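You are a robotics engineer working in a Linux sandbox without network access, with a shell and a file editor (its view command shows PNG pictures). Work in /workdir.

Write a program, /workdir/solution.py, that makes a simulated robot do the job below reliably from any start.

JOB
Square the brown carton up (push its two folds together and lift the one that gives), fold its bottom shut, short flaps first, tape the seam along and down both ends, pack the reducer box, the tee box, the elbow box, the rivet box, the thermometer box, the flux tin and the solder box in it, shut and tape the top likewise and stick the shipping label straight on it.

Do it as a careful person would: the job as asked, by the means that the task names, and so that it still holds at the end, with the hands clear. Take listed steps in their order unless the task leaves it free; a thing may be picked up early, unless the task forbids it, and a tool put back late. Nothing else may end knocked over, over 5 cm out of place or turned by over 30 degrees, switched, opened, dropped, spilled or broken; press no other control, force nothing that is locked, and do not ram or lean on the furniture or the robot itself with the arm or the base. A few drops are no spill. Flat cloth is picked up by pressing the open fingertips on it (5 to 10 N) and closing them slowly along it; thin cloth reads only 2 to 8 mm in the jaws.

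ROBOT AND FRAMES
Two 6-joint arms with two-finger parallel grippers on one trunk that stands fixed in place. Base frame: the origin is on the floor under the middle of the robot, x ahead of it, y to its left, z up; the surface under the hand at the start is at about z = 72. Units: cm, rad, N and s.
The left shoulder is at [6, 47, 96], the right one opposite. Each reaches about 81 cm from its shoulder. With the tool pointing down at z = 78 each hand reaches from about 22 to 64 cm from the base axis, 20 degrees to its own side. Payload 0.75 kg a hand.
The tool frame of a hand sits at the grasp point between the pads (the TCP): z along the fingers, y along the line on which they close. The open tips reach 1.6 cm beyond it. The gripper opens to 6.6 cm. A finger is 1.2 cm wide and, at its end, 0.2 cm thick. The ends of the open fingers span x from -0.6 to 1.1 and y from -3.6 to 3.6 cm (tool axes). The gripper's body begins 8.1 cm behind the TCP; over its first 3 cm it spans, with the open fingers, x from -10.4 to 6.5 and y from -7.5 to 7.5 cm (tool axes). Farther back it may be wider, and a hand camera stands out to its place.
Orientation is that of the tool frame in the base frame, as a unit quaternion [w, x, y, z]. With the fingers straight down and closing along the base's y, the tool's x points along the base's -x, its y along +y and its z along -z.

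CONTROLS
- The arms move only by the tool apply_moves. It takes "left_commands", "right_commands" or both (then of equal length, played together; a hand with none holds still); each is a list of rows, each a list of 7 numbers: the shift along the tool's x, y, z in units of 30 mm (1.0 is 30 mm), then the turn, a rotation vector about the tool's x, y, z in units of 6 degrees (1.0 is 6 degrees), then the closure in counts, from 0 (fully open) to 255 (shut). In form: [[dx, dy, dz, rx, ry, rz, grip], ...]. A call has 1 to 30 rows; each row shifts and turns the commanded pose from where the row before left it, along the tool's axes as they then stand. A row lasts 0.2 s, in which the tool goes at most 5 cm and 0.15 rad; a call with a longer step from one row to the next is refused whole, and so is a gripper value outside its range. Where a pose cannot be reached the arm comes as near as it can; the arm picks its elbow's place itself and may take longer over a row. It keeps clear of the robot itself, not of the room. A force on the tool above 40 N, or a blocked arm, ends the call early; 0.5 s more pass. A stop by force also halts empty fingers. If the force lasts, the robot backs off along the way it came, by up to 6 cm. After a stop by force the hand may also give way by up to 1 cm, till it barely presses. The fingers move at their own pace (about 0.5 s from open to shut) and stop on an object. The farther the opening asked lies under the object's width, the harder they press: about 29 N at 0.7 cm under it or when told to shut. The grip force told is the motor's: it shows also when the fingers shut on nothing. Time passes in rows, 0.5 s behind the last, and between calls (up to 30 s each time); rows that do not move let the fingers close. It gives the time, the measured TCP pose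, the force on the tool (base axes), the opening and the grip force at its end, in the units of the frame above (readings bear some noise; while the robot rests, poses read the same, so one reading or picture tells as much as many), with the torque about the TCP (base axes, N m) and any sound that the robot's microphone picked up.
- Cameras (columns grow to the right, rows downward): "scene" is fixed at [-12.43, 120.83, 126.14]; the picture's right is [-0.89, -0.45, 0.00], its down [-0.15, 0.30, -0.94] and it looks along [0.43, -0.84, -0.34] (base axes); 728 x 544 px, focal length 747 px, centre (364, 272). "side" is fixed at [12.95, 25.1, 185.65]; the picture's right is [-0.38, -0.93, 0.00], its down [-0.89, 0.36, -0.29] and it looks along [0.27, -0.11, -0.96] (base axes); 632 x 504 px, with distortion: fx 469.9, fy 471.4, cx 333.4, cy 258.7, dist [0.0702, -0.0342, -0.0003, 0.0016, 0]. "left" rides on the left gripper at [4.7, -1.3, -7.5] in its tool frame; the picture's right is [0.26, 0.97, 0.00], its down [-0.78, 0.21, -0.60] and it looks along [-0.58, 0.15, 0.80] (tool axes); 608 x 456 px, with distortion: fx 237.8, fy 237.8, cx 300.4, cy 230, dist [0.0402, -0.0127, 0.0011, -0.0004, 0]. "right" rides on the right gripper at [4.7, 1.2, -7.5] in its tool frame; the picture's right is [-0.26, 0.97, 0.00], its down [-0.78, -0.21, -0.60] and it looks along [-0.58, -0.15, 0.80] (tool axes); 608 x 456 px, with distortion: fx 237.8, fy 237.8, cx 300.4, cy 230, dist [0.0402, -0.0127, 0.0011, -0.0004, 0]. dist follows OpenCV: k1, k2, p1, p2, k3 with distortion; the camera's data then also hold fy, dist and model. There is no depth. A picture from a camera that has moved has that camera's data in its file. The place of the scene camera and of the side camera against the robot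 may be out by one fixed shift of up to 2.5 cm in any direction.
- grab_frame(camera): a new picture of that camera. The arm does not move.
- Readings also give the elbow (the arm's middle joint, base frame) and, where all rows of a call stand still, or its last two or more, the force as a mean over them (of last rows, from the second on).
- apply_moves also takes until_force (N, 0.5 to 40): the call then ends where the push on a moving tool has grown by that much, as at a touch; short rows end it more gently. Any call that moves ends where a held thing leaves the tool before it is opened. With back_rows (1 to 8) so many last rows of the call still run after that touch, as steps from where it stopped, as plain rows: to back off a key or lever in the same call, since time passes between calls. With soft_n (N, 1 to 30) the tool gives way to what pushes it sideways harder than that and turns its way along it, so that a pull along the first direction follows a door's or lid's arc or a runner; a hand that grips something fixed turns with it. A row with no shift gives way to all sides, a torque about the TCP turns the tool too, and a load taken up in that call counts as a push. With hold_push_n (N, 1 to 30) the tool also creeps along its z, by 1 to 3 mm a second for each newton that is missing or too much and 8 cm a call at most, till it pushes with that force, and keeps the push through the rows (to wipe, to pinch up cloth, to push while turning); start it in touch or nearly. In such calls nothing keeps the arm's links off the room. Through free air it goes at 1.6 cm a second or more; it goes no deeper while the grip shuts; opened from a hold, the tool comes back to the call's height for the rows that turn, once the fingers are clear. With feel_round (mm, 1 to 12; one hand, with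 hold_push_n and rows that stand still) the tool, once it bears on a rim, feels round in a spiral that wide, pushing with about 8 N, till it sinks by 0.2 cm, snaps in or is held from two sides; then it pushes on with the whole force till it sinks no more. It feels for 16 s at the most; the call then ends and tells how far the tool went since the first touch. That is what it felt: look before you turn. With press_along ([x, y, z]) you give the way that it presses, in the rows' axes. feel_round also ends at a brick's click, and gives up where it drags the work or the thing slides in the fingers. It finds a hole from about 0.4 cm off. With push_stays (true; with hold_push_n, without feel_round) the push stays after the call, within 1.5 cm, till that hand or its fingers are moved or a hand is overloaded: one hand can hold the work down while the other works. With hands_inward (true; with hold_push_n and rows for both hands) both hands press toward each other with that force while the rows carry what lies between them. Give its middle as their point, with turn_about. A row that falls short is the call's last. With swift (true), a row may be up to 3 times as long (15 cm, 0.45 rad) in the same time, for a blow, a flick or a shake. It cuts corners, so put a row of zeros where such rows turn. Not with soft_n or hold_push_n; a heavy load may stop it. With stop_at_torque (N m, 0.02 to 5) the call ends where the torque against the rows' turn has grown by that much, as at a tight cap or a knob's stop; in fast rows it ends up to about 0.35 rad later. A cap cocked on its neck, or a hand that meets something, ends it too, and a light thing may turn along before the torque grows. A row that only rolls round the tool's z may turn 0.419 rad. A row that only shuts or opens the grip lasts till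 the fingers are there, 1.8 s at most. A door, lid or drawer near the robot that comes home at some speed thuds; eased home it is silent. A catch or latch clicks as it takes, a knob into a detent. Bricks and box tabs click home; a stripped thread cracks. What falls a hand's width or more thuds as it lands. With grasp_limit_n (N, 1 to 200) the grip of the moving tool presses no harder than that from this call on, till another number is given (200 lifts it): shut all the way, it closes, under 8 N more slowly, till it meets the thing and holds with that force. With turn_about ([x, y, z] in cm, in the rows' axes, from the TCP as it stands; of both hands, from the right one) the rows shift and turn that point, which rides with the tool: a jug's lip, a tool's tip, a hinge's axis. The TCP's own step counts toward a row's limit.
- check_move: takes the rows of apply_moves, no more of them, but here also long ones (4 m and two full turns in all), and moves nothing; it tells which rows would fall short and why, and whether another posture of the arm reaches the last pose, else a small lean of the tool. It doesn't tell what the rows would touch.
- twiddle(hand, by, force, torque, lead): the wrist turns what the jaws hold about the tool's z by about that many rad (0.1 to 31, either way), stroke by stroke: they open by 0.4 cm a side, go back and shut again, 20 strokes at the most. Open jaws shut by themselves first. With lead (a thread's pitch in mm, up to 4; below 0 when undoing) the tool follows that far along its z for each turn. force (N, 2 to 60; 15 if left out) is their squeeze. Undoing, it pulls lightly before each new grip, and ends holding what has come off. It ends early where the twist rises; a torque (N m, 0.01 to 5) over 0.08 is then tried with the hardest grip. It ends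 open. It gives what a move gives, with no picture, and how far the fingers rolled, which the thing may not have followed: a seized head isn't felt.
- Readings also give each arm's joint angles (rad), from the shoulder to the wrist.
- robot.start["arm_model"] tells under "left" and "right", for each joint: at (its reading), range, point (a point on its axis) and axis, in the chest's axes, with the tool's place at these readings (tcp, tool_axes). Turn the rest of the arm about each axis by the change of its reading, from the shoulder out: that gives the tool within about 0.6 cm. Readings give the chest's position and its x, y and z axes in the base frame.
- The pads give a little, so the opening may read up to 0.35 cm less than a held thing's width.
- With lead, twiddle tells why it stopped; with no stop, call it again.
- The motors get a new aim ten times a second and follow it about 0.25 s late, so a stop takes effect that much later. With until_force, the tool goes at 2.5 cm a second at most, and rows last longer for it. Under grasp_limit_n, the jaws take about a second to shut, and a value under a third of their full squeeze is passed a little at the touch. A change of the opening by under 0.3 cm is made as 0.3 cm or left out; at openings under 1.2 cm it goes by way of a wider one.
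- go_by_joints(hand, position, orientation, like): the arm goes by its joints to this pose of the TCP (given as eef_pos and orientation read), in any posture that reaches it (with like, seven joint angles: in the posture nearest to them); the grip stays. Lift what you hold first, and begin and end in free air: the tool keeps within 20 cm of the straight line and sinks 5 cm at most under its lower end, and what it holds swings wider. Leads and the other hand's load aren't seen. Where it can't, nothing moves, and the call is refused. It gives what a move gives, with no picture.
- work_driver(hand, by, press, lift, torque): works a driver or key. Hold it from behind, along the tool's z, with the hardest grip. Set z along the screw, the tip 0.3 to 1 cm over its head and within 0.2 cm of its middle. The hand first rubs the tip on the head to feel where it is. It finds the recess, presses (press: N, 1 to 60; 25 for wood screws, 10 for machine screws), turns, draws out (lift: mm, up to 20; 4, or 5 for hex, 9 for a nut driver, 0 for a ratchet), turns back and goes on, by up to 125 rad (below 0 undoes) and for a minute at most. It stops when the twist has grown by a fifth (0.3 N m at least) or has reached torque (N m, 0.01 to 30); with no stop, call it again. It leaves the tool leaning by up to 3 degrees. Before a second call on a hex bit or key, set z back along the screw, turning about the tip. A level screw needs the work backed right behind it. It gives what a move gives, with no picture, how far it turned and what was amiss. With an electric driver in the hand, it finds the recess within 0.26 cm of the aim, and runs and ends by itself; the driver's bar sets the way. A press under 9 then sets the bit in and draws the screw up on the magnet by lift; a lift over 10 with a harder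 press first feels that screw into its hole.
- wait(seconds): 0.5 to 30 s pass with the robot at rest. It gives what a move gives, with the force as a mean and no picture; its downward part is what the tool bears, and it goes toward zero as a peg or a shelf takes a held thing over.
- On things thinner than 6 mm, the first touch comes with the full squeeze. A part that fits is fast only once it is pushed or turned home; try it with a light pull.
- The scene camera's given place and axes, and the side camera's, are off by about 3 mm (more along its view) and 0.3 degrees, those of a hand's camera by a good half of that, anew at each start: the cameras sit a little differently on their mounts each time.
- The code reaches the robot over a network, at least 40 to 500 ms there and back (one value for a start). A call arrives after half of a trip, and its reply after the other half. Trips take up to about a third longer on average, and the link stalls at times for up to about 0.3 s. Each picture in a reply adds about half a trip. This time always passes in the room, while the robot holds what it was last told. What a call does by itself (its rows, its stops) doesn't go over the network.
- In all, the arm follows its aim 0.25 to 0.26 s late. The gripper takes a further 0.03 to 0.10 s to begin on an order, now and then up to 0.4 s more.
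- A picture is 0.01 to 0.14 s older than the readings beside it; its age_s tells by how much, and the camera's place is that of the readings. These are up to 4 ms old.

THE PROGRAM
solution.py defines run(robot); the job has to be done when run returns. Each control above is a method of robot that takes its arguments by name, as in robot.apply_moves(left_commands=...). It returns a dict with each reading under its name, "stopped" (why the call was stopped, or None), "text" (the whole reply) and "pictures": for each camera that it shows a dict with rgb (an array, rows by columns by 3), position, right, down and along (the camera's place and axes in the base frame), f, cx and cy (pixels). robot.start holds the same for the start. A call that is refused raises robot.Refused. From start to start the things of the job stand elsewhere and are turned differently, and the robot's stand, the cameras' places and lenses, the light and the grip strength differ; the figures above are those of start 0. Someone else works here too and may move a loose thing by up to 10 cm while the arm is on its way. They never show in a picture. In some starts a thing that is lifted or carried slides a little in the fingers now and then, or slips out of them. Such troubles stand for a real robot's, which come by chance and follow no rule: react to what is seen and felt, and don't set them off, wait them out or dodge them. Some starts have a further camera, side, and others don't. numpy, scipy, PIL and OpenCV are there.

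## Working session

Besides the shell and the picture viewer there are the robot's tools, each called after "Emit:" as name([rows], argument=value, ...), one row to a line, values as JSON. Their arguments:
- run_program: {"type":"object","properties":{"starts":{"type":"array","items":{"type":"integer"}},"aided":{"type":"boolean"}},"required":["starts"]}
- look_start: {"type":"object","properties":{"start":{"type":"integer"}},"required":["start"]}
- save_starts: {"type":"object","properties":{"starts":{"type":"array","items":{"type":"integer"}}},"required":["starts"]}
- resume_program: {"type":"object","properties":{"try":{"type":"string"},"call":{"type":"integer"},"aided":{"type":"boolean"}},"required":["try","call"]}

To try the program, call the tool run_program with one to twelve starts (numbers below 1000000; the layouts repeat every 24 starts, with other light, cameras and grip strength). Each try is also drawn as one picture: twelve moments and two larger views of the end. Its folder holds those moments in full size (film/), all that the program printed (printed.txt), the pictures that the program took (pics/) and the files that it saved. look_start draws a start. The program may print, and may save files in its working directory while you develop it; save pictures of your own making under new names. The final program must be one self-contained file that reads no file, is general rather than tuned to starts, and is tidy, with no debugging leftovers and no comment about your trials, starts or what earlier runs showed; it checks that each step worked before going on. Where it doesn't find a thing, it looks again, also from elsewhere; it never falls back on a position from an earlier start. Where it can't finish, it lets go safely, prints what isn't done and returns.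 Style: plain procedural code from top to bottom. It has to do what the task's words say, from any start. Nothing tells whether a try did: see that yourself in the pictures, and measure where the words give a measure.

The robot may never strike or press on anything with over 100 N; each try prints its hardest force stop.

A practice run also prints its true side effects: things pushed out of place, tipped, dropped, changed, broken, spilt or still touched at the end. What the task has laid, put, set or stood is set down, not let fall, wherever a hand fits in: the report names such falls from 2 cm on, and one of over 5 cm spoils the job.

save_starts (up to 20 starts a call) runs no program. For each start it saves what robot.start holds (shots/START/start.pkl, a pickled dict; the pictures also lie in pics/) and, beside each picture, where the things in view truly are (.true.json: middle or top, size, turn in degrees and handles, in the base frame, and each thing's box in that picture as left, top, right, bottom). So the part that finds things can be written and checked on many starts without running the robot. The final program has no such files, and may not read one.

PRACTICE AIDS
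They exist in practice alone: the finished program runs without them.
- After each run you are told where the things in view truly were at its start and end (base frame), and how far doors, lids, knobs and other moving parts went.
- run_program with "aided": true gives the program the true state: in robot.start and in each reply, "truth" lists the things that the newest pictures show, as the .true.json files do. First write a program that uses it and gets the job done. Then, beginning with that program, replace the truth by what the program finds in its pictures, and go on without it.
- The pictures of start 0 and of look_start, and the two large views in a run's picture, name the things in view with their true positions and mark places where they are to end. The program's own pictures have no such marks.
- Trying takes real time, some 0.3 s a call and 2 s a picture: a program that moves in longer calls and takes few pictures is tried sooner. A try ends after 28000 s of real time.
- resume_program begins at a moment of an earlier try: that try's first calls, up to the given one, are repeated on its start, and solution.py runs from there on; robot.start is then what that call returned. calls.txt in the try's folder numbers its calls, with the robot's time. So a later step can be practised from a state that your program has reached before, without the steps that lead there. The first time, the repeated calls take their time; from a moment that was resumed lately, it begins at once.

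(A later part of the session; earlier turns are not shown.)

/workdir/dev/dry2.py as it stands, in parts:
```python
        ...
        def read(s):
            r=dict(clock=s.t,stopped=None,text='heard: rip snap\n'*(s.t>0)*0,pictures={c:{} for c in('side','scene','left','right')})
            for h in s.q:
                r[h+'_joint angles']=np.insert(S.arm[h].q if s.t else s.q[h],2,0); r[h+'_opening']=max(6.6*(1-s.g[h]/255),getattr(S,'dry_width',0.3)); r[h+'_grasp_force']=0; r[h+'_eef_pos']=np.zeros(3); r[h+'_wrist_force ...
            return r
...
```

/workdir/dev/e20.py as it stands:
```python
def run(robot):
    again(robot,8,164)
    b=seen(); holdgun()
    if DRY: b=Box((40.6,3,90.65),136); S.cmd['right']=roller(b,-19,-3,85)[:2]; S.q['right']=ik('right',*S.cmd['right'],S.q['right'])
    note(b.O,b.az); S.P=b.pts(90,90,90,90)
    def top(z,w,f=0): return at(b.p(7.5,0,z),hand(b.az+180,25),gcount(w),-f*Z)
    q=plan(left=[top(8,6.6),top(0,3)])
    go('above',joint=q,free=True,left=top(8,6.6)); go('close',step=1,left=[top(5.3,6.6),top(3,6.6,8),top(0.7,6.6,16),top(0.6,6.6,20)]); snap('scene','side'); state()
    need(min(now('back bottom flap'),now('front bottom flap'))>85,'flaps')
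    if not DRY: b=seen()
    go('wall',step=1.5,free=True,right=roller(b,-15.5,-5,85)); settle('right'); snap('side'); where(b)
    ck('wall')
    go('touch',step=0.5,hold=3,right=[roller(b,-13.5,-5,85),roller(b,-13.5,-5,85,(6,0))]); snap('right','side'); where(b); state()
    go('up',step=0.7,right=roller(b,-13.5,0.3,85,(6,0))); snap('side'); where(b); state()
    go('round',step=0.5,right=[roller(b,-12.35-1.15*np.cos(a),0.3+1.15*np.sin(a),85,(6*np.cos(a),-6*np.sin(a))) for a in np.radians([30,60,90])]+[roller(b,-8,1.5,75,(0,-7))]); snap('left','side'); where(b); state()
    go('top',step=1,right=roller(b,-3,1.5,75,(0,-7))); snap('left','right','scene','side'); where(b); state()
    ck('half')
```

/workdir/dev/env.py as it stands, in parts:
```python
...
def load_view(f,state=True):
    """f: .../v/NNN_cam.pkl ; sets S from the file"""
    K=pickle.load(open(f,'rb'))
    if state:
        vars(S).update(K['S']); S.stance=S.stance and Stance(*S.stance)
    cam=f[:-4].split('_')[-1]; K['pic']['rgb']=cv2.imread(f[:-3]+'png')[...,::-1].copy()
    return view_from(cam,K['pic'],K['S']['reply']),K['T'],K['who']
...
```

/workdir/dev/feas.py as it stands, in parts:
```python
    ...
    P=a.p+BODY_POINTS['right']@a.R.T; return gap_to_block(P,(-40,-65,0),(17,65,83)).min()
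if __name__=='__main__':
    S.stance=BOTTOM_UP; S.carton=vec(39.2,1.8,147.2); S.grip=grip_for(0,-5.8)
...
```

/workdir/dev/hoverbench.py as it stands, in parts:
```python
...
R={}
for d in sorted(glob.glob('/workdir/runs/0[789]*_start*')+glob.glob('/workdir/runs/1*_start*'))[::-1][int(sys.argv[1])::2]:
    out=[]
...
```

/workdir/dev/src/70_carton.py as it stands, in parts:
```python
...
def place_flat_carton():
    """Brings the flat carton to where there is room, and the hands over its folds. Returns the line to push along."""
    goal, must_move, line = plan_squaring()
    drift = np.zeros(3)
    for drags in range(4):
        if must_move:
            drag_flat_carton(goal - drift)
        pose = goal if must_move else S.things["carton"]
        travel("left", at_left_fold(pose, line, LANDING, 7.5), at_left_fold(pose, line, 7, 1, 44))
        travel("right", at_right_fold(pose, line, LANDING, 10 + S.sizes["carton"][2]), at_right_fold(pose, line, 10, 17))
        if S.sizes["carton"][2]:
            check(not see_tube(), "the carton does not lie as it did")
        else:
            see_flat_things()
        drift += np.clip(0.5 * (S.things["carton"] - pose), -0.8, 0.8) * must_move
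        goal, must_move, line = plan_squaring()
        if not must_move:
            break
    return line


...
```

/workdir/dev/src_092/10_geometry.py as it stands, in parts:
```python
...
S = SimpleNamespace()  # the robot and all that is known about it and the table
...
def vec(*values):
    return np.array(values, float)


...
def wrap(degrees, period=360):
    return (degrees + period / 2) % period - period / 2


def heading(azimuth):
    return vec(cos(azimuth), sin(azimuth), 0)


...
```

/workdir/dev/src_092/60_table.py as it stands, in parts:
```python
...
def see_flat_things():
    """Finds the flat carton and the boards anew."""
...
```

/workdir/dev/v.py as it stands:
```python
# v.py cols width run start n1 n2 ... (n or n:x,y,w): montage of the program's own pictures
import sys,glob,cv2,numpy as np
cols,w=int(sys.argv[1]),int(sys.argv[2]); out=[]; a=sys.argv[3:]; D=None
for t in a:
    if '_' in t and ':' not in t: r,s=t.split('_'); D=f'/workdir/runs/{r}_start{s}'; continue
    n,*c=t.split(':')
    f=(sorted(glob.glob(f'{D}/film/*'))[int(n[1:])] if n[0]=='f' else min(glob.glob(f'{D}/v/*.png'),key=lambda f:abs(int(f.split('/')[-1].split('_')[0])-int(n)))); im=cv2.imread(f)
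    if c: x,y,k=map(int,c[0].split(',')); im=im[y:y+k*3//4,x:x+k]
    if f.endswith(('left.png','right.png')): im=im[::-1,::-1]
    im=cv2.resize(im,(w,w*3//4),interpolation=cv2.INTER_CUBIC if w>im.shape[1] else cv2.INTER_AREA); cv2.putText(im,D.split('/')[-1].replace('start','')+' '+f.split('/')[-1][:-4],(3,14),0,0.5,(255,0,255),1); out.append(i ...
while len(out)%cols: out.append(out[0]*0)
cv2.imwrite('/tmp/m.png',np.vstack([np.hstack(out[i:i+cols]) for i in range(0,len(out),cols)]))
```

```bash
cd /workdir/runs && for d in $(ls -d 0[7-9]*_start*); do [ -f $d/log.txt ] && grep -q "THINGS carton" $d/log.txt && echo "$d $(grep -o "^\[[0-9]*\] THINGS carton\[[^]]*\]" $d/log.txt | sed 's/THINGS carton//' | tr '\n' ' ')"; done; cat ../dev/env.py; grep -n "def compare_things" -A22 ../dev/devtools.py
```

```text
070_start15 [19] [-0.4 0.3 -0.5] [26] [-0.4 0.2 -0.2] 
070_start16 [19] [-0.2 0 -0.3] [26] [-0.2 -0.1 -0.9] 
070_start2 [19] [0.5 -0.1 0.3] [26] [0.5 -0.2 0.4] 
070_start8 [19] [0.6 0.1 -0 ] [26] [0.5 0.1 -0.3] 
071_start16 [20] [-0.2 0.1 -0.3] [27] [-0.1 -0.2 -0.7] [50] [-0.2 -0.1 -1.1] [57] [-0.1 -0.2 -0.5] 
071_start2 [20] [0.4 -0.2 0.2] [27] [0.4 -0.4 0.2] [51] [0.4 -0.5 0.2] 
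071_start23 [20] [0.3 0.4 0.6] [27] [0.1 -0 0.6] [48] [0.3 -0 1.3] 
071_start8 [20] [0.6 0.2 -0 ] [27] [0.5 0.3 -0.6] 
072_start11 [20] [0.3 0.3 0.3] [27] [0.2 0 -0.2] 
072_start16 [20] [-0.2 0 -0.3] [27] [-0.2 -0.2 -1 ] 
072_start2 [20] [0.5 -0 0.3] [27] [0.4 -0.1 0 ] [80] [0.5 -0.2 -0.2] [87] [0.6 -0.2 0.8] [94] [0.5 -0.2 0.6] [101] [0.5 -0.3 0.3] 
072_start5 [20] [0.2 -0.1 -0 ] [27] [0.1 -0.3 -0.5] 
078_start11 [20] [0.3 0.5 0.3] [27] [0.2 0.2 -0.2] 
078_start16 [20] [-0.2 0 -0.2] [27] [-0.2 -0.2 -0.7] 
078_start20 [20] [-0.3 -0.3 -0.7] [27] [-0.1 -0.4 -0.2] 
078_start7 [20] [0.4 0.1 -0.2] [23] [0.3 -0.1 -0.2] [56] [0.4 -0.1 -0.3] [79] [0.5 -0.6 0.4] 
079_start27 [20] [0.1 0.1 0.1] [27] [0.1 0.2 0.5] 
079_start31 [20] [0.1 -0.4 -0.3] [23] [0.1 -0.5 -0.1] 
079_start35 [20] [0.3 0.2 0.3] [27] [0.3 0.2 0.9] 
079_start40 [20] [-0.2 0 -0.3] [27] [-0.3 -0.1 -1 ] [34] [-0.2 -0.1 -0.5] 
081_start24 [20] [0.5 0 -0.2] [23] [0.5 -0 -0.3] 
081_start25 [20] [-0.1 0 0.5] [23] [-0.1 -0 -0.1] 
081_start28 [20] [0.1 -0 0.4] [27] [0.1 -0 0.3] [53] [0.2 -0.1 0.7] [79] [0.2 0.2 0.2] 
081_start30 [20] [0.3 0.2 0.2] [27] [0.3 -0.1 -0.6] [34] [0.4 -0 -0.2] [57] [0.3 -0 -0.4] [84] [0.5 -0.1 -0.3] [91] [0.3 -0 -0.3] 
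082_start2 [20] [0.5 -0.2 0.3] [27] [0.5 -0.3 0.4] 
082_start23 [20] [0.3 0.3 0.7] [27] [0.2 -0 0.3] [34] [0.3 0 0.7] 
082_start28 [20] [0.1 0 0.4] [27] [0.1 0.1 0.3] 
082_start30 [20] [0.3 0.2 0.2] [27] [0.4 0.1 -0.2] [34] [0.3 0 -0.7] [61] [0.4 -0 -1 ] 
083_start2 [20] [0.5 -0 0.3] [27] [0.5 -0.1 0.5] 
083_start26 [20] [0.4 -0.1 0.3] [27] [0.5 -0.2 0.4] 
083_start30 [20] [0.3 0.2 0.2] [27] [0.3 0 -0.9] 
083_start54 [20] [0.4 0.3 0.5] [27] [0.4 0.1 0.3] 
084_start25 [20] [-0.1 0 0.5] [23] [-0.1 -0 0.1] 
084_start28 [20] [0.1 0 0.4] [27] [0.2 0.1 0.8] 
084_start33 [20] [0.2 0 0.2] [27] [0.3 -0.3 -0.2] 
084_start34 [20] [0.2 -0.1 0.2] [27] [0.3 -0.1 -0.1] [54] [0.3 -0.1 -0.8] [81] [0.2 -0 -0.9] 
085_start28 [20] [0 0 0.4] [27] [0.1 -0 0.4] [41] [0.2 0 0.3] [55] [0 0 -0.2] [69] [0.1 -0 0.7] [79] [0.1 0 0.5] [93] [0.1 -0 0.6] [107] [0.1 0 0 ] [119] [0.1 -0 -0.1] [133] [0.1 0.1 0.1] [147] [0.2 -0 0.3] [161] [0.4 1.1 -0.1] [179] [0.2 0.1 0.7] [193] [0.1 -0 0.1] [207] [0.1 -0.1 0.1] [221] [0 -0.2 0 ] [235] [0.2 -0 0.3] [249] [0.2 -0 0 ] [263] [0.2 0.1 0.8] [275] [0.1 0.2 0.1] [289] [0.1 0.1 0.1] [299] [0.2 0 0.2] [313] [0 -0 0.1] [323] [0.2 -0.2 0.6] 
085_start34 [20] [0 -0 0.4] [27] [0.2 -0.1 -0 ] [41] [0.2 -0.1 -0 ] [55] [0.2 -0 -0 ] [67] [0.2 0.1 -0.5] [79] [0.2 0 -0.4] [93] [0 -0 -0.8] [105] [0 -0.1 -0.9] [119] [0.1 -0.1 -0.3] [133] [0.2 -0.2 -0 ] [147] [0.1 0 -0.7] [161] [0.1 0.1 -0.6] [175] [0 -0.2 -0.3] 
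085_start54 [20] [0.4 0.3 0.5] [27] [0.5 0.1 0.7] [41] [0.4 0.2 0.3] [55] [0.4 0.1 0.3] [69] [0.3 0.1 -0.2] [79] [0.4 0.2 0.3] [87] [0.5 0.2 0.6] [101] [0.4 0.3 0 ] [111] [0.4 0.3 0.2] [123] [0.3 0.3 -0.1] [141] [0.4 0 0.5] [151] [0.5 0.1 0.7] [165] [0.5 0 0.8] [179] [0.3 0.2 0.1] [193] [0.5 0.1 0.5] [207] [0.3 0.2 -0.1] [221] [0.4 0.2 0.2] [235] [0.3 0.2 -0.4] [249] [0.3 0.2 -0.1] [267] [0.3 0.2 -0.1] [281] [0.3 0.2 -0.1] [295] [0.4 -0 0.2] [309] [0.5 0.2 0.5] [323] [0.4 0.2 -0.3] [337] [0.4 0.2 -0.1] [351] [0.3 0.1 -0.3] [359] [0.4 0.1 -0.1] [373] [0.5 0.3 0.6] [391] [0.5 0.1 0.7] [405] [0.4 0.1 0.2] [419] [0.5 0.2 0.6] [433] [0.5 0 0.3] [447] [0.5 0.1 0.7] [461] [0.3 0.1 0.1] [475] [0.4 0.2 0.6] [487] [0.4 0.2 0.5] [497] [0.4 0.3 -0.2] 
085_start58 [20] [0.1 0.2 0.6] [27] [0.2 0 0.5] [41] [0.3 0.5 0.4] [55] [0.2 0.1 -0.4] [69] [0.2 0.1 0.1] [81] [0.3 0.3 0.1] [93] [0.2 0.3 0.1] [107] [0.1 0 -0.1] [119] [0.2 0.1 0.3] [131] [0.1 0.1 -0.2] [145] [0.2 0.3 0.1] [159] [0.1 0.3 -0.1] [173] [0.2 0.3 -0.4] 
086_start28 [20] [0.1 -0 0.5] [27] [0.2 -0 1.2] 
086_start34 [20] [0.1 -0 0.3] [27] [0.2 -0.1 -0.8] 
086_start36 [20] [0.4 0 -0 ] [27] [0.4 0.1 -0.6] 
086_start37 [20] [-0 -0.1 0 ] [27] [0 0 0.2] 
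086_start38 [20] [0.4 -0.2 -0.2] [27] [0.4 -0.3 -0.7] 
086_start41 [20] [-0.5 -0.1 0.3] [27] [-0.6 -0 -0.4] 
086_start54 [20] [0.4 0.3 0.4] [27] [0.4 0.1 0.1] 
086_start58 [20] [0 0.2 0.5] [27] [0.1 0.1 0.2] 
087_start36 [20] [0.4 0.1 -0 ] [27] [0.4 -0 0.1] 
087_start37 [20] [-0 -0 0] [27] [0.1 0.2 0.3] 
087_start38 [20] [0.5 -0.2 -0.2] [27] [0.5 -0.4 -0.4] 
087_start41 [20] [-0.5 -0.1 0.3] [27] [-0.6 0 -0.3] 
093_start32 [20] [0.6 0.3 -0.1] [23] [0.6 0.2 -0.4] 
093_start39 [20] [-0.3 0.3 -0.5] [27] [-0.2 0.2 0 ] 
093_start44 [20] [-0.3 -0.2 -0.7] [27] [-0.2 -0.2 -0.4] 
093_start46 [20] [0.6 -0.3 -0.3] [27] [0.5 -1.3 -0.1] [34] [0.5 0.1 -0.9] 
093_start47 [20] [0 0.2 0.8] [27] [-0 0 0.7] 
093_start55 [20] [0.2 -0.5 -0.3] [23] [0.1 -0.5 -0.6] 
093_start70 [20] [0.5 -0.1 -0 ] [27] [-2.9 -3.8 33.2] [34] [-1.7 -5.5 36.7] 
093_start94 [20] [0.5 -0.3 -0.4] [27] [0.3 -1.8 -0.8] [34] [0.5 -0.2 -0.8] 
# offline environment: all source parts + helpers
import glob,pickle,time,sys
for _f in sorted(glob.glob('/workdir/dev/src/*.py')): exec(compile(open(_f).read(),_f,'exec'))
np.set_printoptions(precision=2,suppress=True,linewidth=170)
def note(*a): print(*a)
def noerr(): S.errors={c:np.zeros(12 if c in HANDS else 6) for c in('left','right','side','scene')}
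def mont(ims,cols,w=None,path='/tmp/m.png'):
    w=w or ims[0].shape[1]; h=int(w*ims[0].shape[0]/ims[0].shape[1])
    W=np.zeros((h*((len(ims)+cols-1)//cols),w*cols,3),np.uint8)
    for i,im in enumerate(ims):
        if im.ndim==2: im=np.dstack([im]*3)
        W[(i//cols)*h:(i//cols+1)*h,(i%cols)*w:(i%cols+1)*w]=cv2.resize(im,(w,h),interpolation=cv2.INTER_AREA if w<im.shape[1] else cv2.INTER_CUBIC)
    cv2.imwrite(path,W[...,::-1])
def dots(view,P,col=(255,0,255),im=None,s=1):
    if im is None: im=cv2.resize(view.picture['rgb'],None,fx=s,fy=s,interpolation=cv2.INTER_CUBIC)
    for u in (project(view,np.asarray(P))+0.5)*s-0.5: cv2.circle(im,tuple(np.int32(u*16)),14,col,-1,cv2.LINE_AA,4)
    return im
def survey_views(s):
    L=pickle.load(open(f'/workdir/runs/064_start{s}/survey.pkl','rb')); T={}; V=[]
    r0=pickle.load(open(f'/workdir/shots/{s}/start.pkl','rb'))
    for c,p,r in L:
        T.update({t['name']:t for t in r['truth']}); rep={}
        if c in HANDS:
            Rc,tc=view_from(c,r0['pictures'][c],r0).told; R=np.column_stack([p['right'],p['down'],p['along']])@Rc.T
            rep={c+'_joint angles':np.insert(postures(c,p['position']-R@tc,R)[0],2,0)}
        V.append(view_from(c,p,rep))
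    return V,T
import json
def loadpic(f):
    c=json.load(open(f[:-3]+'json')); c['rgb']=cv2.imread(f)[...,::-1].copy(); return c
def cropat(v,im,P,w=120,h=100,s=1):
    u=(project(v,np.asarray(P,float))*s).astype(int); im=cv2.copyMakeBorder(im,h*s,h*s,w*s,w*s,0); u=np.clip(u,0,np.array(im.shape[1::-1])-[2*w*s,2*h*s]); return im[u[1]:u[1]+2*h*s,u[0]:u[0]+2*w*s].copy()
def carton_dots(v,stance,pose,angles,s=2):
    F=carton_faces(stance,angles); eye=(v.t-vec(*pose[:2],0))@turn(Z,pose[2]); return dots(v,edges_at(in_sight(rims(F),F,eye),pose)[0],s=s)
def load_view(f,state=True):
    """f: .../v/NNN_cam.pkl ; sets S from the file"""
    K=pickle.load(open(f,'rb'))
    if state:
        vars(S).update(K['S']); S.stance=S.stance and Stance(*S.stance)
    cam=f[:-4].split('_')[-1]; K['pic']['rgb']=cv2.imread(f[:-3]+'png')[...,::-1].copy()
    return view_from(cam,K['pic'],K['S']['reply']),K['T'],K['who']
def load_survey(d):
    """state after the survey, with the newer fields; returns its views and the truth"""
    K=pickle.load(open(glob.glob(d+'/ck/01_*')[0],'rb')); vars(S).update(K['S']); S.stance=None
    fs=[f for f in sorted(glob.glob(d+'/v/*.pkl')) if pickle.load(open(f,'rb'))['who'].startswith('survey')]
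    V=[load_view(f,False)[0] for f in fs]; th=[S.things[k] for k in FLAT_THINGS]; S.board={}
    for c in {v.camera for v in V}: S.board[c]=table_colours([v for v in V if v.camera==c],th)[1]
    S.sizes={**{k:v[1:] for k,v in ITEMS.items()},**{k:v+(0,) for k,v in FLAT_THINGS.items()}}
    return V,K['T']
def background_of(B):
    v=B[-1]; return fine_slopes(v)*(1-silhouette(v,placed(CORNERS*vec(22,15,1)+(TABLE+1)*Z,S.things['carton'])))
S.background=0
71:def compare_things():
72-    s=f'   [{DEV.n}] THINGS'
73-    for k,p in S.things.items():
74-        t=DEV.T.get({'carton':'brown carton','tape gun':'red tape gun','label feeder':'shipping label'}.get(k,k))
75-        if t and (k=='carton' or DEV.n<30):
76-            c=vec(*t['centre'])+8.5*heading(t['yaw'])*(k=='carton'); s+=f" {k.split()[0]}{vec(*(p-c)[:2],wrap(p[2]-t['yaw']-90*(k=='label feeder'),180))}"
77-    note(s,'missing',[k for k in ITEMS if k not in S.things])
78-def compare_grip(x):
79-    s=f'   [{DEV.n}] GRIP'
80-    if 'red tape gun' in DEV.fresh:
81-        t=DEV.T['red tape gun']; m=measured('right'); c=(vec(*t['centre'])-m.p)@m.R; d=(vec(*t['centre'])-t['handles'][0])@m.R
82-        s+=f" true centre {c} pivot {-np.degrees(np.arctan2(d[2],d[0])):.0f} twist {np.degrees(np.arctan2(d[1],d[0]))+10.9:.1f}"
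83-    note(s,'seen centre',gun_in_hand(S.seat).p,'x',x,'seat',S.seat); true_roller(True)
84-def true_roller(have=False):
85-    if DEV.dry or not have or 'red tape gun' not in DEV.fresh: return
86-    t=DEV.T['red tape gun']; c=vec(*t['centre']); d=unit(c-t['handles'][0]); R=measured('right').R
87-    n=unit(np.cross(d,-R[:,1])); a=np.arctan2(1.8,9.3); w=np.cross(n,d); u=d*np.cos(a)-w*np.sin(a); v=np.cross(n,u); r=c+14.2*u-5.1*v
88-    T=true_carton()
89-    if T and T[0] is not None: note('   TRUE roller',(r-T[0]-5.05*Z)@turn(Z,T[1]),'model',gun_point(ROLLER))
90-def probe():
91-    if DEV.dry or not DEV.T: return
92-    S.robot.grab_frame(camera='right')
93-    if 'red tape gun' in DEV.fresh:
```

```bash
cd /workdir/dev && cat src/40_vision.py; sed -n 1,75p devtools.py
```

```text
# ---------------------------------------------------------------- pictures

def view_from(camera, picture, reply):
    """A picture with its camera's pose and the images that the searches work on."""
    view = SimpleNamespace(camera=camera, picture=picture, R=np.column_stack(
        [picture["right"], picture["down"], picture["along"]]), t=np.array(picture["position"], float))
    view.told, view.reply, view.background, view.nearest = (view.R, view.t), reply, 0, None
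    if camera in HANDS:
        view.q = joints_in(reply, camera)
        p, R = tool_pose(camera, view.q)
        view.told = R.T @ view.R, R.T @ (view.t - p)
    view.R, view.t = camera_pose(view, S.errors[camera])
    red, green, blue = cv2.split(np.log(cv2.GaussianBlur(picture["rgb"].astype(np.float32), (0, 0), 1.0) + 4))
    view.light, view.warmth = (red + green + blue) / 3, red - blue
    view.green = green - 0.6 * red - 0.4 * blue
    sharp = np.log(picture["rgb"].astype(np.float32).mean(2) + 4)
    view.grain = cv2.GaussianBlur(np.abs(sharp - cv2.GaussianBlur(sharp, (0, 0), 1.2)), (0, 0), 0.9)
    dark = (picture["rgb"].max(2) < 55).astype(np.uint8)
    view.dark = cv2.dilate(dark, np.ones((5, 5), np.uint8)) > 0
    return view


def look(camera):
    return view_from(camera, S.robot.grab_frame(camera=camera)["pictures"][camera], S.reply)


def camera_pose(view, error, play=0):
    """Where a camera truly is, given its turn and shift on its mount and, for a hand, the tool's error."""
    R, t = view.told[0] @ rotation(error[:3]), view.told[1] + error[3:6]
    if view.camera not in HANDS:
        return R, t
    p, tool = tool_pose(view.camera, view.q + joint_offsets(view.camera, error) + play)
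    return tool @ R, p + tool @ t


def project(view, points, pose=None):
    """Pixels of points; those outside the lens's field land far outside the picture."""
    R, t = pose or (view.R, view.t)
    local = (points - t) @ R
    depth = np.maximum(local[..., 2], 1e-3)
    x, y = local[..., 0] / depth, local[..., 1] / depth
    c = view.picture
    k1, k2, p1, p2, k3 = c.get("dist", np.zeros(5))
    r2 = np.minimum(x * x + y * y, 3.0)
    gain = 1 + r2 * (k1 + r2 * (k2 + r2 * k3))
    u = x * gain + 2 * p1 * x * y + p2 * (r2 + 2 * x * x)
    v = y * gain + 2 * p2 * x * y + p1 * (r2 + 2 * y * y)
    pixels = np.stack([c["f"] * u + c["cx"], c.get("fy", c["f"]) * v + c["cy"]], -1)
    return np.where(local[..., 2:] > 1, np.clip(pixels, -5000, 5000), -5000)


def sample(image, pixels):
    """The image's values at the pixels; NaN outside it."""
    rows = pixels.reshape(-1, pixels.shape[-2], 2).astype(np.float32)
    values = [cv2.remap(image, part, None, cv2.INTER_LINEAR, borderValue=(np.nan,) * 4)
              for part in np.array_split(rows, len(rows) // 30000 + 1)]
    return np.concatenate(values).reshape(pixels.shape[:-1] + image.shape[2:])


def across(view, points, tangents, pose=None):
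    """Pixels of points on edges, and unit vectors across these edges in the picture."""
    pixels = project(view, points, pose)
    along = project(view, points + 0.1 * tangents, pose) - pixels
    normals = np.stack([-along[..., 1], along[..., 0]], -1)
    return pixels, normals / (np.linalg.norm(normals, axis=-1, keepdims=True) + 1e-9)


def line(a, b, spacing=1.0):
    """Rows along an edge, short of its ends: point, tangent, and the side on which the thing lies if that is known."""
    a, b = np.asarray(a, float), np.asarray(b, float)
    count = max(2, int(round(norm(b - a) / spacing)))
    return np.array([np.r_[a + (b - a) * (i + 0.5) / count, unit(b - a), 0] for i in range(count)])


def edges_at(edges, pose):
    return placed(edges[:, :3], pose), edges[:, 3:6] @ turn(Z, pose[2]).T


def slopes(image):
    return [cv2.Sobel(image.astype(np.float32), -1, *order, scale=1 / 8) for order in ((1, 0), (0, 1))]


def fine_slopes(view):
    """The slopes of light, warmth and green, without those of soft shadows."""
    images = view.light, 0.6 * view.warmth, 1.5 * view.green
    return np.array([slopes(image - cv2.GaussianBlur(image, (0, 0), 3)) for image in images])


def card_in(view):
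    _, warmth, green = S.wood[view.camera]
    return np.clip((view.green - green) / 0.04, 0, 1) * np.clip((view.warmth - warmth + 0.25) / 0.15, 0, 1)


def edge_image(view, blur, body):
    """Per pixel: the doubled direction across its edge, as long as that edge is clear, and the way into the body.

    Edges that the view shares with its background don't count, and the robot's arms give NaN.
    """
    slope = fine_slopes(view)
    dx, dy = slope[:, 0], slope[:, 1]
    strength, change = (cv2.dilate((part ** 2).sum((0, 1)), np.ones((5, 5), np.uint8))
                        for part in (slope, slope - view.background))
    edges = np.dstack([(dx * dx - dy * dy).sum(0), 2 * (dx * dy).sum(0)]) / (strength[..., None] + 0.02 ** 2)
    image = np.dstack([edges * np.hypot(1, 1.3 * blur), np.dstack(slopes(body)) * 2.5 * np.hypot(1.5, blur)])
    image = cv2.GaussianBlur(np.float32(image * np.minimum(1, change / (strength + 1e-9))[..., None]), (0, 0), blur)
    return np.where(robot_in(view)[..., None], np.float32("nan"), image)


def block_faces(low, high):
    """The top and the sides of a block, each as a corner and two sides."""
    low, high = vec(*low), vec(*high)
    dx, dy, dz = np.diag(high - low)
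    return [(high, -dx, -dy), (high, -dx, -dz), (high, -dy, -dz), (low, dx, dz), (low, dy, dz)]


def rims(faces, spacing=1.0):
    sides = [(a, a + step) for o, u, v in faces for a, step in ((o, u), (o, v), (o + u, v), (o + v, u))]
    return np.unique(np.vstack([line(a, b, spacing) for a, b in sides]).round(2), axis=0)


def ring(middle, radius, spacing=0.7):
    corners = [vec(*middle) + radius * heading(a) for a in np.linspace(0, 360, int(np.pi * radius / spacing) + 1)]
    return np.vstack([line(a, b, spacing) for a, b in zip(corners, corners[1:])])


def hidden(points, faces, eye, margin):
    """Whether the eye's ray to each point meets a face at least the margin before it."""
    rays = points - eye
    met = np.zeros(len(points), bool)
    for o, u, v in faces:
        to_face = np.linalg.inv(np.column_stack([u, v, unit(np.cross(u, v))]))
        start, step = to_face @ (eye - o), rays @ to_face.T
        share = -start[2] / (step[:, 2] + 1e-9)
        inside = (np.abs(start[:2] + share[:, None] * step[:, :2] - 0.5) < 0.51).all(1)
        met |= inside & (share > 0) & ((1 - share) * np.linalg.norm(rays, axis=1) > margin)
    return met


def in_sight(edges, faces, eye):
    return edges[~hidden(edges[:, :3], faces, eye, 0.7)]


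def sided_edges(edges, faces, eye):
    """The edges in sight of a thing, with the side on which it lies for those that outline it."""
    edges = in_sight(edges, faces, eye)
    side = np.cross(edges[:, :3] - eye, edges[:, 3:6])
    side *= 0.6 / (np.linalg.norm(side, axis=1, keepdims=True) + 1e-9)
    edges[:, 6] = np.subtract(*[1.0 * hidden(edges[:, :3] + way * side, faces, eye, -99) for way in (1, -1)])
    return edges


def search(views, parts_for, pose, reach, swing, step, body_in=card_in):
    """Tries poses round the given one for the best fit of a thing's edges to the pictures.

    parts_for(eye) lists the thing's parts as seen from there, each as a list of the shapes it may take;
    body_in(view) is 1 where the picture has the thing's colour.
    Returns the pose, the number of each part's shape, and the share of the edges that was seen.
    """
    shifts = grid(span(reach, step), span(reach, step), [0])
    sights = []
    for view in views:
        parts = parts_for((view.t - vec(pose[0], pose[1], 0)) @ turn(Z, pose[2]))
        shapes = [shape for part in parts for shape in part]
        edges = np.vstack(shapes)
        points, tangents = edges_at(edges, pose)
        rays = (points - view.t) / np.linalg.norm(points - view.t, axis=1, keepdims=True)
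        broadside = np.linalg.norm(np.cross(rays, tangents), axis=1, keepdims=True)
        owner = broadside * np.repeat(np.eye(len(shapes)), [len(shape) for shape in shapes], 0)
        blur = 0.5 + 0.4 * step * view.picture["f"] / norm(view.t - vec(pose[0], pose[1], TABLE))
        sights.append((view, edges, owner, edge_image(view, blur, body_in(view))))
    cuts = np.cumsum([len(part) for part in parts])[:-1]
    best = (-np.inf,)
    for yaw in pose[2] + span(swing, 4 * step):
        score, count = 0, 0
        for view, edges, owner, image in sights:
            points, tangents = edges_at(edges, (pose[0], pose[1], yaw))
            nx, ny = across(view, points, tangents)[1].T
            seen = sample(image, project(view, points + shifts[:, None]))
            edge = np.maximum(seen[..., 0] * (nx * nx - ny * ny) + seen[..., 1] * 2 * nx * ny, 0)
            outline = np.clip((seen[..., 2] * nx + seen[..., 3] * ny) * edges[:, 6], -0.2, 1)
            score = score + np.nan_to_num(edge + outline - 0.15) @ owner
            count = count + np.isfinite(edge[len(edge) // 2]) @ owner
        scores = np.split(score, cuts, 1)
        total = sum(part.max(1) for part in scores)
        i = total.argmax()
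        if total[i] > best[0]:
            chosen = [int(part[i].argmax()) for part in scores]
            share = 0.15 + total[i] / max(1, sum(part[k] for part, k in zip(np.split(count, cuts), chosen)))
            best = (total[i], vec(pose[0] + shifts[i, 0], pose[1] + shifts[i, 1], yaw), chosen, float(share))
    return best[1:]


def locate(views, edges_for, pose, reach=1.5, swing=6, body_in=card_in):
    """The pose of a rigid thing near the given one, and the share of its edges that was seen."""
    pose = search(views, lambda eye: [[edges_for(eye)]], pose, reach, swing, 0.3, body_in)[0]
    pose, _, share = search(views, lambda eye: [[edges_for(eye)]], pose, 0.4, min(swing, 2), 0.1, body_in)
    return pose, share


def silhouette(view, points):
    """1 where the picture shows the convex body with these corners."""
    mask = np.zeros(view.light.shape, np.uint8)
    cv2.fillConvexPoly(mask, cv2.convexHull(np.int32(16 * project(view, points))), 255, cv2.LINE_AA, 4)
    return mask / np.float32(255)


def robot_in(view):
    """Where a fixed camera's picture shows the robot's own arms, or a hand camera's its fingers."""
    bodies = []
    for hand in [view.camera] if view.camera in HANDS else HANDS:
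        q = joints_in(view.reply, hand) + joint_offsets(hand, S.errors[hand])
        p, R = tool_pose(hand, q)
        fingers = finger_points(view.reply[hand + "_opening"] + 0.01)
        parts = [fingers[side * fingers[:, 1] > 0] for side in (1, -1)]
        if hand != view.camera:
            parts += [block_points(low - vec(1, 1, 1), high + vec(1, 1, 1)) for low, high in HAND_PARTS[hand]]
            joints = SHOULDER[hand], elbow_of(hand, q), p - HAND_LENGTH * R[:, 2]
            bodies += [np.vstack([a + 3.5 * CORNERS, b + 3.5 * CORNERS]) for a, b in zip(joints, joints[1:])]
        bodies += [p + part @ R.T for part in parts]
    return cv2.dilate(sum(silhouette(view, body) for body in bodies), np.ones((7, 7))) > 0

# ---- development only
import pickle,glob,os,time,sys
np.set_printoptions(precision=1,suppress=True,linewidth=200,legacy='1.25')
DEV=SimpleNamespace(n=0,move=0,clock=0,T={},fresh=[],first=0,pic=0,t0=time.process_time(),dry=False)
def note(*a):
    with open('log.txt','a') as f: print(' '.join(' '.join(map(str,a)).replace('[ ','[').replace('. ',' ').replace('.]',']').split()).replace('[ ','['),file=f)
class Spy:
    def __init__(s,r): s.r=r; s.start=r.start; s.Refused=r.Refused; s.take(r.start)
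    def take(s,g):
        if g.get('truth'):
            DEV.fresh=[t['name'].replace('brown carton ','') for t in g['truth']]; DEV.T.update(zip(DEV.fresh,g['truth']))
    def __getattr__(s,k):
        def f(**a):
            DEV.n+=1; g=getattr(s.r,k)(**a); s.take(g)
            if 'clock' in g: DEV.move,DEV.clock=DEV.n,g['clock']
            if k=='grab_frame' and not DEV.dry:
                c=a['camera']; DEV.pic+=1; os.makedirs('v',exist_ok=True); P=dict(g['pictures'][c]); cv2.imwrite(f'v/{DEV.n:03d}_{c}.png',P.pop('rgb')[...,::-1])
                pickle.dump(dict(pic=P,T={k:DEV.T[k] for k in DEV.fresh},S={**state_of(),'background':0},who=callers()),open(f'v/{DEV.n:03d}_{c}.pkl','wb'))
            return g
        return f
def state_of():
    d={k:v for k,v in vars(S).items() if k!='robot'}; d['reply']={k:v for k,v in S.reply.items() if k not in('pictures','truth','arm_model')}; d.pop('view',0)
    d['stance']=S.stance and tuple(S.stance); d['arm']={h:SimpleNamespace(**{**vars(a),'put_back':None}) for h,a in S.arm.items()}; return d
def callers():
    f=sys._getframe(); out=[]
    while f: out.append((f.f_code.co_name,f.f_lineno)); f=f.f_back
    skip=('go_by_joints','callers','f','report','play','audit','move','travel','settle','set_fingers','flip_wrist','look','overview','peek','roll','see_carton','confirm_carton','compare_carton','run','<module>','<listcomp>')
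    names=[n for n,l in out]; out=[o for o in out[:names.index('run') if 'run' in names else None] if o[0] not in skip]
    return f'{out[0][0]}:{out[0][1]}' if out else ''
def report(rows):
    s=f"[{DEV.n} {S.reply['clock']:.0f}] {callers()}"
    for h in rows:
        m,a=measured(h),aimed(h); s+=f" {h[0]} p{m.p} d{m.p-a.p} a{np.degrees(norm(rotvec_of(m.R@a.R.T))):.0f} F{np.round(S.reply[h+'_wrist_force'])} o{opening_of(h):.2f}"+(f" tz{100*m.R[:,2]@S.reply[h+'_wrist_torque']:.0f}" if len(S.arm[h].load)>1 else '')
    if S.reply['stopped']: s+=' STOP '+S.reply['stopped'][11:110]
    for l in S.reply['text'].split('\n'):
        if 'out of reach' in l: s+=' SHORT '+l[:5]+l[57:170]
        if 'heard' in l: s+=' '+l
    note(s)
def audit(rows):
    if not S.things: return
    n=max(map(len,rows.values())); P={h:[Aim(*tool_pose(h,rows[h][min(i,len(rows[h])-1)].q)) if h in rows else aimed(h) for i in range(n)] for h in HANDS}
    for h,v in rows.items():
        pts=hand_points(h,v[-1].opening); o=HANDS[h=='left']; Q=np.array([r.q for r in v])-joint_offsets(h,S.errors[h]); m=np.minimum(Q-LOWEST,HIGHEST-Q)
        if m.min()<0.02: note(f'   LIMIT {callers()} {h} joint {m.min(0).argmin()+1} {m.min():.2f}')
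        if np.abs(Q[:,4]).min()<0.1 and len(Q)>1: note(f'   SINGULAR {callers()} {h} {np.abs(Q[:,4]).min():.2f}')
        if Q[:,2].min()<0.3: note(f'   STRETCH {callers()} {h} {Q[:,2].min():.2f}')
        W=np.array([a.p-HAND_LENGTH*a.R[:,2] for a in P[h]]); w=gap_to_block(W,(-40,-65,0),(17,65,83))
        if w.min()<6: note(f'   BODY {callers()} {h}',W[w.argmin()],round(w.min(),1))
        G={k:room(pts,P[h],blocks_of([k])).min() for k in S.things if k!='carton'}; G['fixed']=room(pts,P[h],surroundings(S.things)[1:]).min()
        G['hand']=min(room(pts,[a],hand_blocks(o,b))[0] for a,b in zip(P[h],P[o]))
        for k,g in G.items():
            if g<0.3 and not(k=='fixed' and S.arm[h].load and g>-4.5) and not(k=='label feeder' and g>-0.2 and 'label' in callers()) and not(k=='tape board' and 'gun' in callers()) and not(k=='tape gun' and callers().startswith('take_gun')) and not(k in ITEMS and g<-1.2 and callers().startswith('pack')): note(f'   CLEAR {callers()} {h} {k} {g:.1f}')
def true_carton():
    T,F=DEV.T,DEV.fresh
    if 'brown carton' not in T: return None
    c=T['brown carton']; C=vec(*c['centre']); ex=heading(c['yaw']); O=None
    if 'back wall' in F and 'brown carton' in F: O=(C+vec(*T['back wall']['centre']))/2
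    elif 'left wall' in F and 'right wall' in F: O=(vec(*T['left wall']['centre'])+vec(*T['right wall']['centre']))/2
    elif 'left wall' in F: O=vec(*T['left wall']['centre'])+12.175*ex
    elif 'right wall' in F: O=vec(*T['right wall']['centre'])-12.175*ex
    return O,c['yaw']%180
def truth_line():
    return ' '.join(f"{k.replace(' flap','').replace('bottom','b').replace('top','t')}={DEV.T[k]['now']:.0f}" for k in sorted(DEV.fresh) if 'now' in DEV.T[k] and abs(DEV.T[k]['now'])>1.5 and k not in('back wall','right wall'))
def peek(*cams):
    for c in cams: S.robot.grab_frame(camera=c)
    if DEV.fresh: note(f'   [{DEV.n}] truth',true_carton(),truth_line())
def compare_carton(pose,angles,share):
    t=true_carton() if DEV.fresh else None
    note(f'   [{DEV.n}] SEEN {callers()}',pose,np.round(angles),f'{share:.2f} moved',pose-S.carton,*(('err',vec(*(pose-t[0])[:2],wrap(pose[2]-t[1],180)),'z',round(t[0][2],2),truth_line()) if t and t[0] is not None else ()))
def compare_things():
    s=f'   [{DEV.n}] THINGS'
    for k,p in S.things.items():
        t=DEV.T.get({'carton':'brown carton','tape gun':'red tape gun','label feeder':'shipping label'}.get(k,k))
        if t and (k=='carton' or DEV.n<30):
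```

```bash
cd /workdir/dev && cat > flatbench.py <<'E'
exec(open('env.py').read())
def note(*a): pass
def compare_things(): pass
OFF={'brown carton':(8.5,0),'front bottom flap':(8.5,9.35),'front top flap':(8.5,-9.35),'back wall':(-8.5,0),'back bottom flap':(-8.5,9.35),'back top flap':(-8.5,-9.35),'left wall':(12,0)}
def true_flat(T):
    T={k.replace('brown carton ',''):v for k,v in T.items()}
    if 'brown carton' in T:
        t=T['brown carton']; return vec(*(vec(*t['centre'])+8.5*heading(t['yaw']))[:2],t['yaw'])
def cases():
    for d in sorted(glob.glob('/workdir/runs/0[789]*_start*')):
        fs=sorted(glob.glob(d+'/v/*_side.pkl')); ref=None; n=0
        for f in fs:
            if int(f.split('/')[-1][:3])>200: break
            K=pickle.load(open(f,'rb'))
            if not K['who'].startswith('see_flat') or 'sizes' not in K['S']: continue
            t=true_flat(K['T']); n+=1
            if t is None or n>4: continue
            L=[l for l in open(d+'/log.txt') if 'THINGS carton' in l]
            if not L: continue
            ref=vec(*map(float,L[0].split('carton[')[1].split(']')[0].split()))
            yield f,t,ref
if __name__=='__main__':
    E=[]
    for f,t,ref in cases():
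        v,T,_=load_view(f); overview=lambda:[v]
        see_flat_things(); e=S.things['carton']-t-ref*vec(1,1,0); e[2]=wrap(e[2],180); E.append(e)
        if abs(e[1])>0.33 or abs(e[0])>0.3 or abs(e[2])>1.3: print(f[14:],e)
    E=np.array(E); print(len(E),'mean',E.mean(0),'sd',E.std(0),'median',np.median(E,0),'mad',np.median(abs(E-np.median(E,0)),0))
E
OMP_NUM_THREADS=1 timeout 550 python3 flatbench.py; python3 v.py 2 760 093_94 27:190,200,300 093_46 27:190,200,300 092_46 70:190,200,300 092_46 27:190,200,300
```

```text
071_start23/v/027_side.pkl [-0.16 -0.42  0.56]
071_start23/v/048_side.pkl [ 0.03 -0.44  1.25]
078_start11/v/027_side.pkl [-0.13 -0.34 -0.25]
078_start7/v/079_side.pkl [ 0.05 -0.69  0.37]
081_start30/v/084_side.pkl [ 0.17 -0.34 -0.28]
082_start23/v/027_side.pkl [-0.1  -0.34  0.31]
093_start46/v/027_side.pkl [-0.05 -1.01 -0.06]
093_start46/v/034_side.pkl [-0.08  0.41 -0.92]
093_start94/v/027_side.pkl [-0.19 -1.54 -0.82]
89 mean [ 0.03 -0.13 -0.07] sd [0.09 0.24 0.54] median [ 0.03 -0.13 -0.06] mad [0.05 0.1  0.4 ]
```

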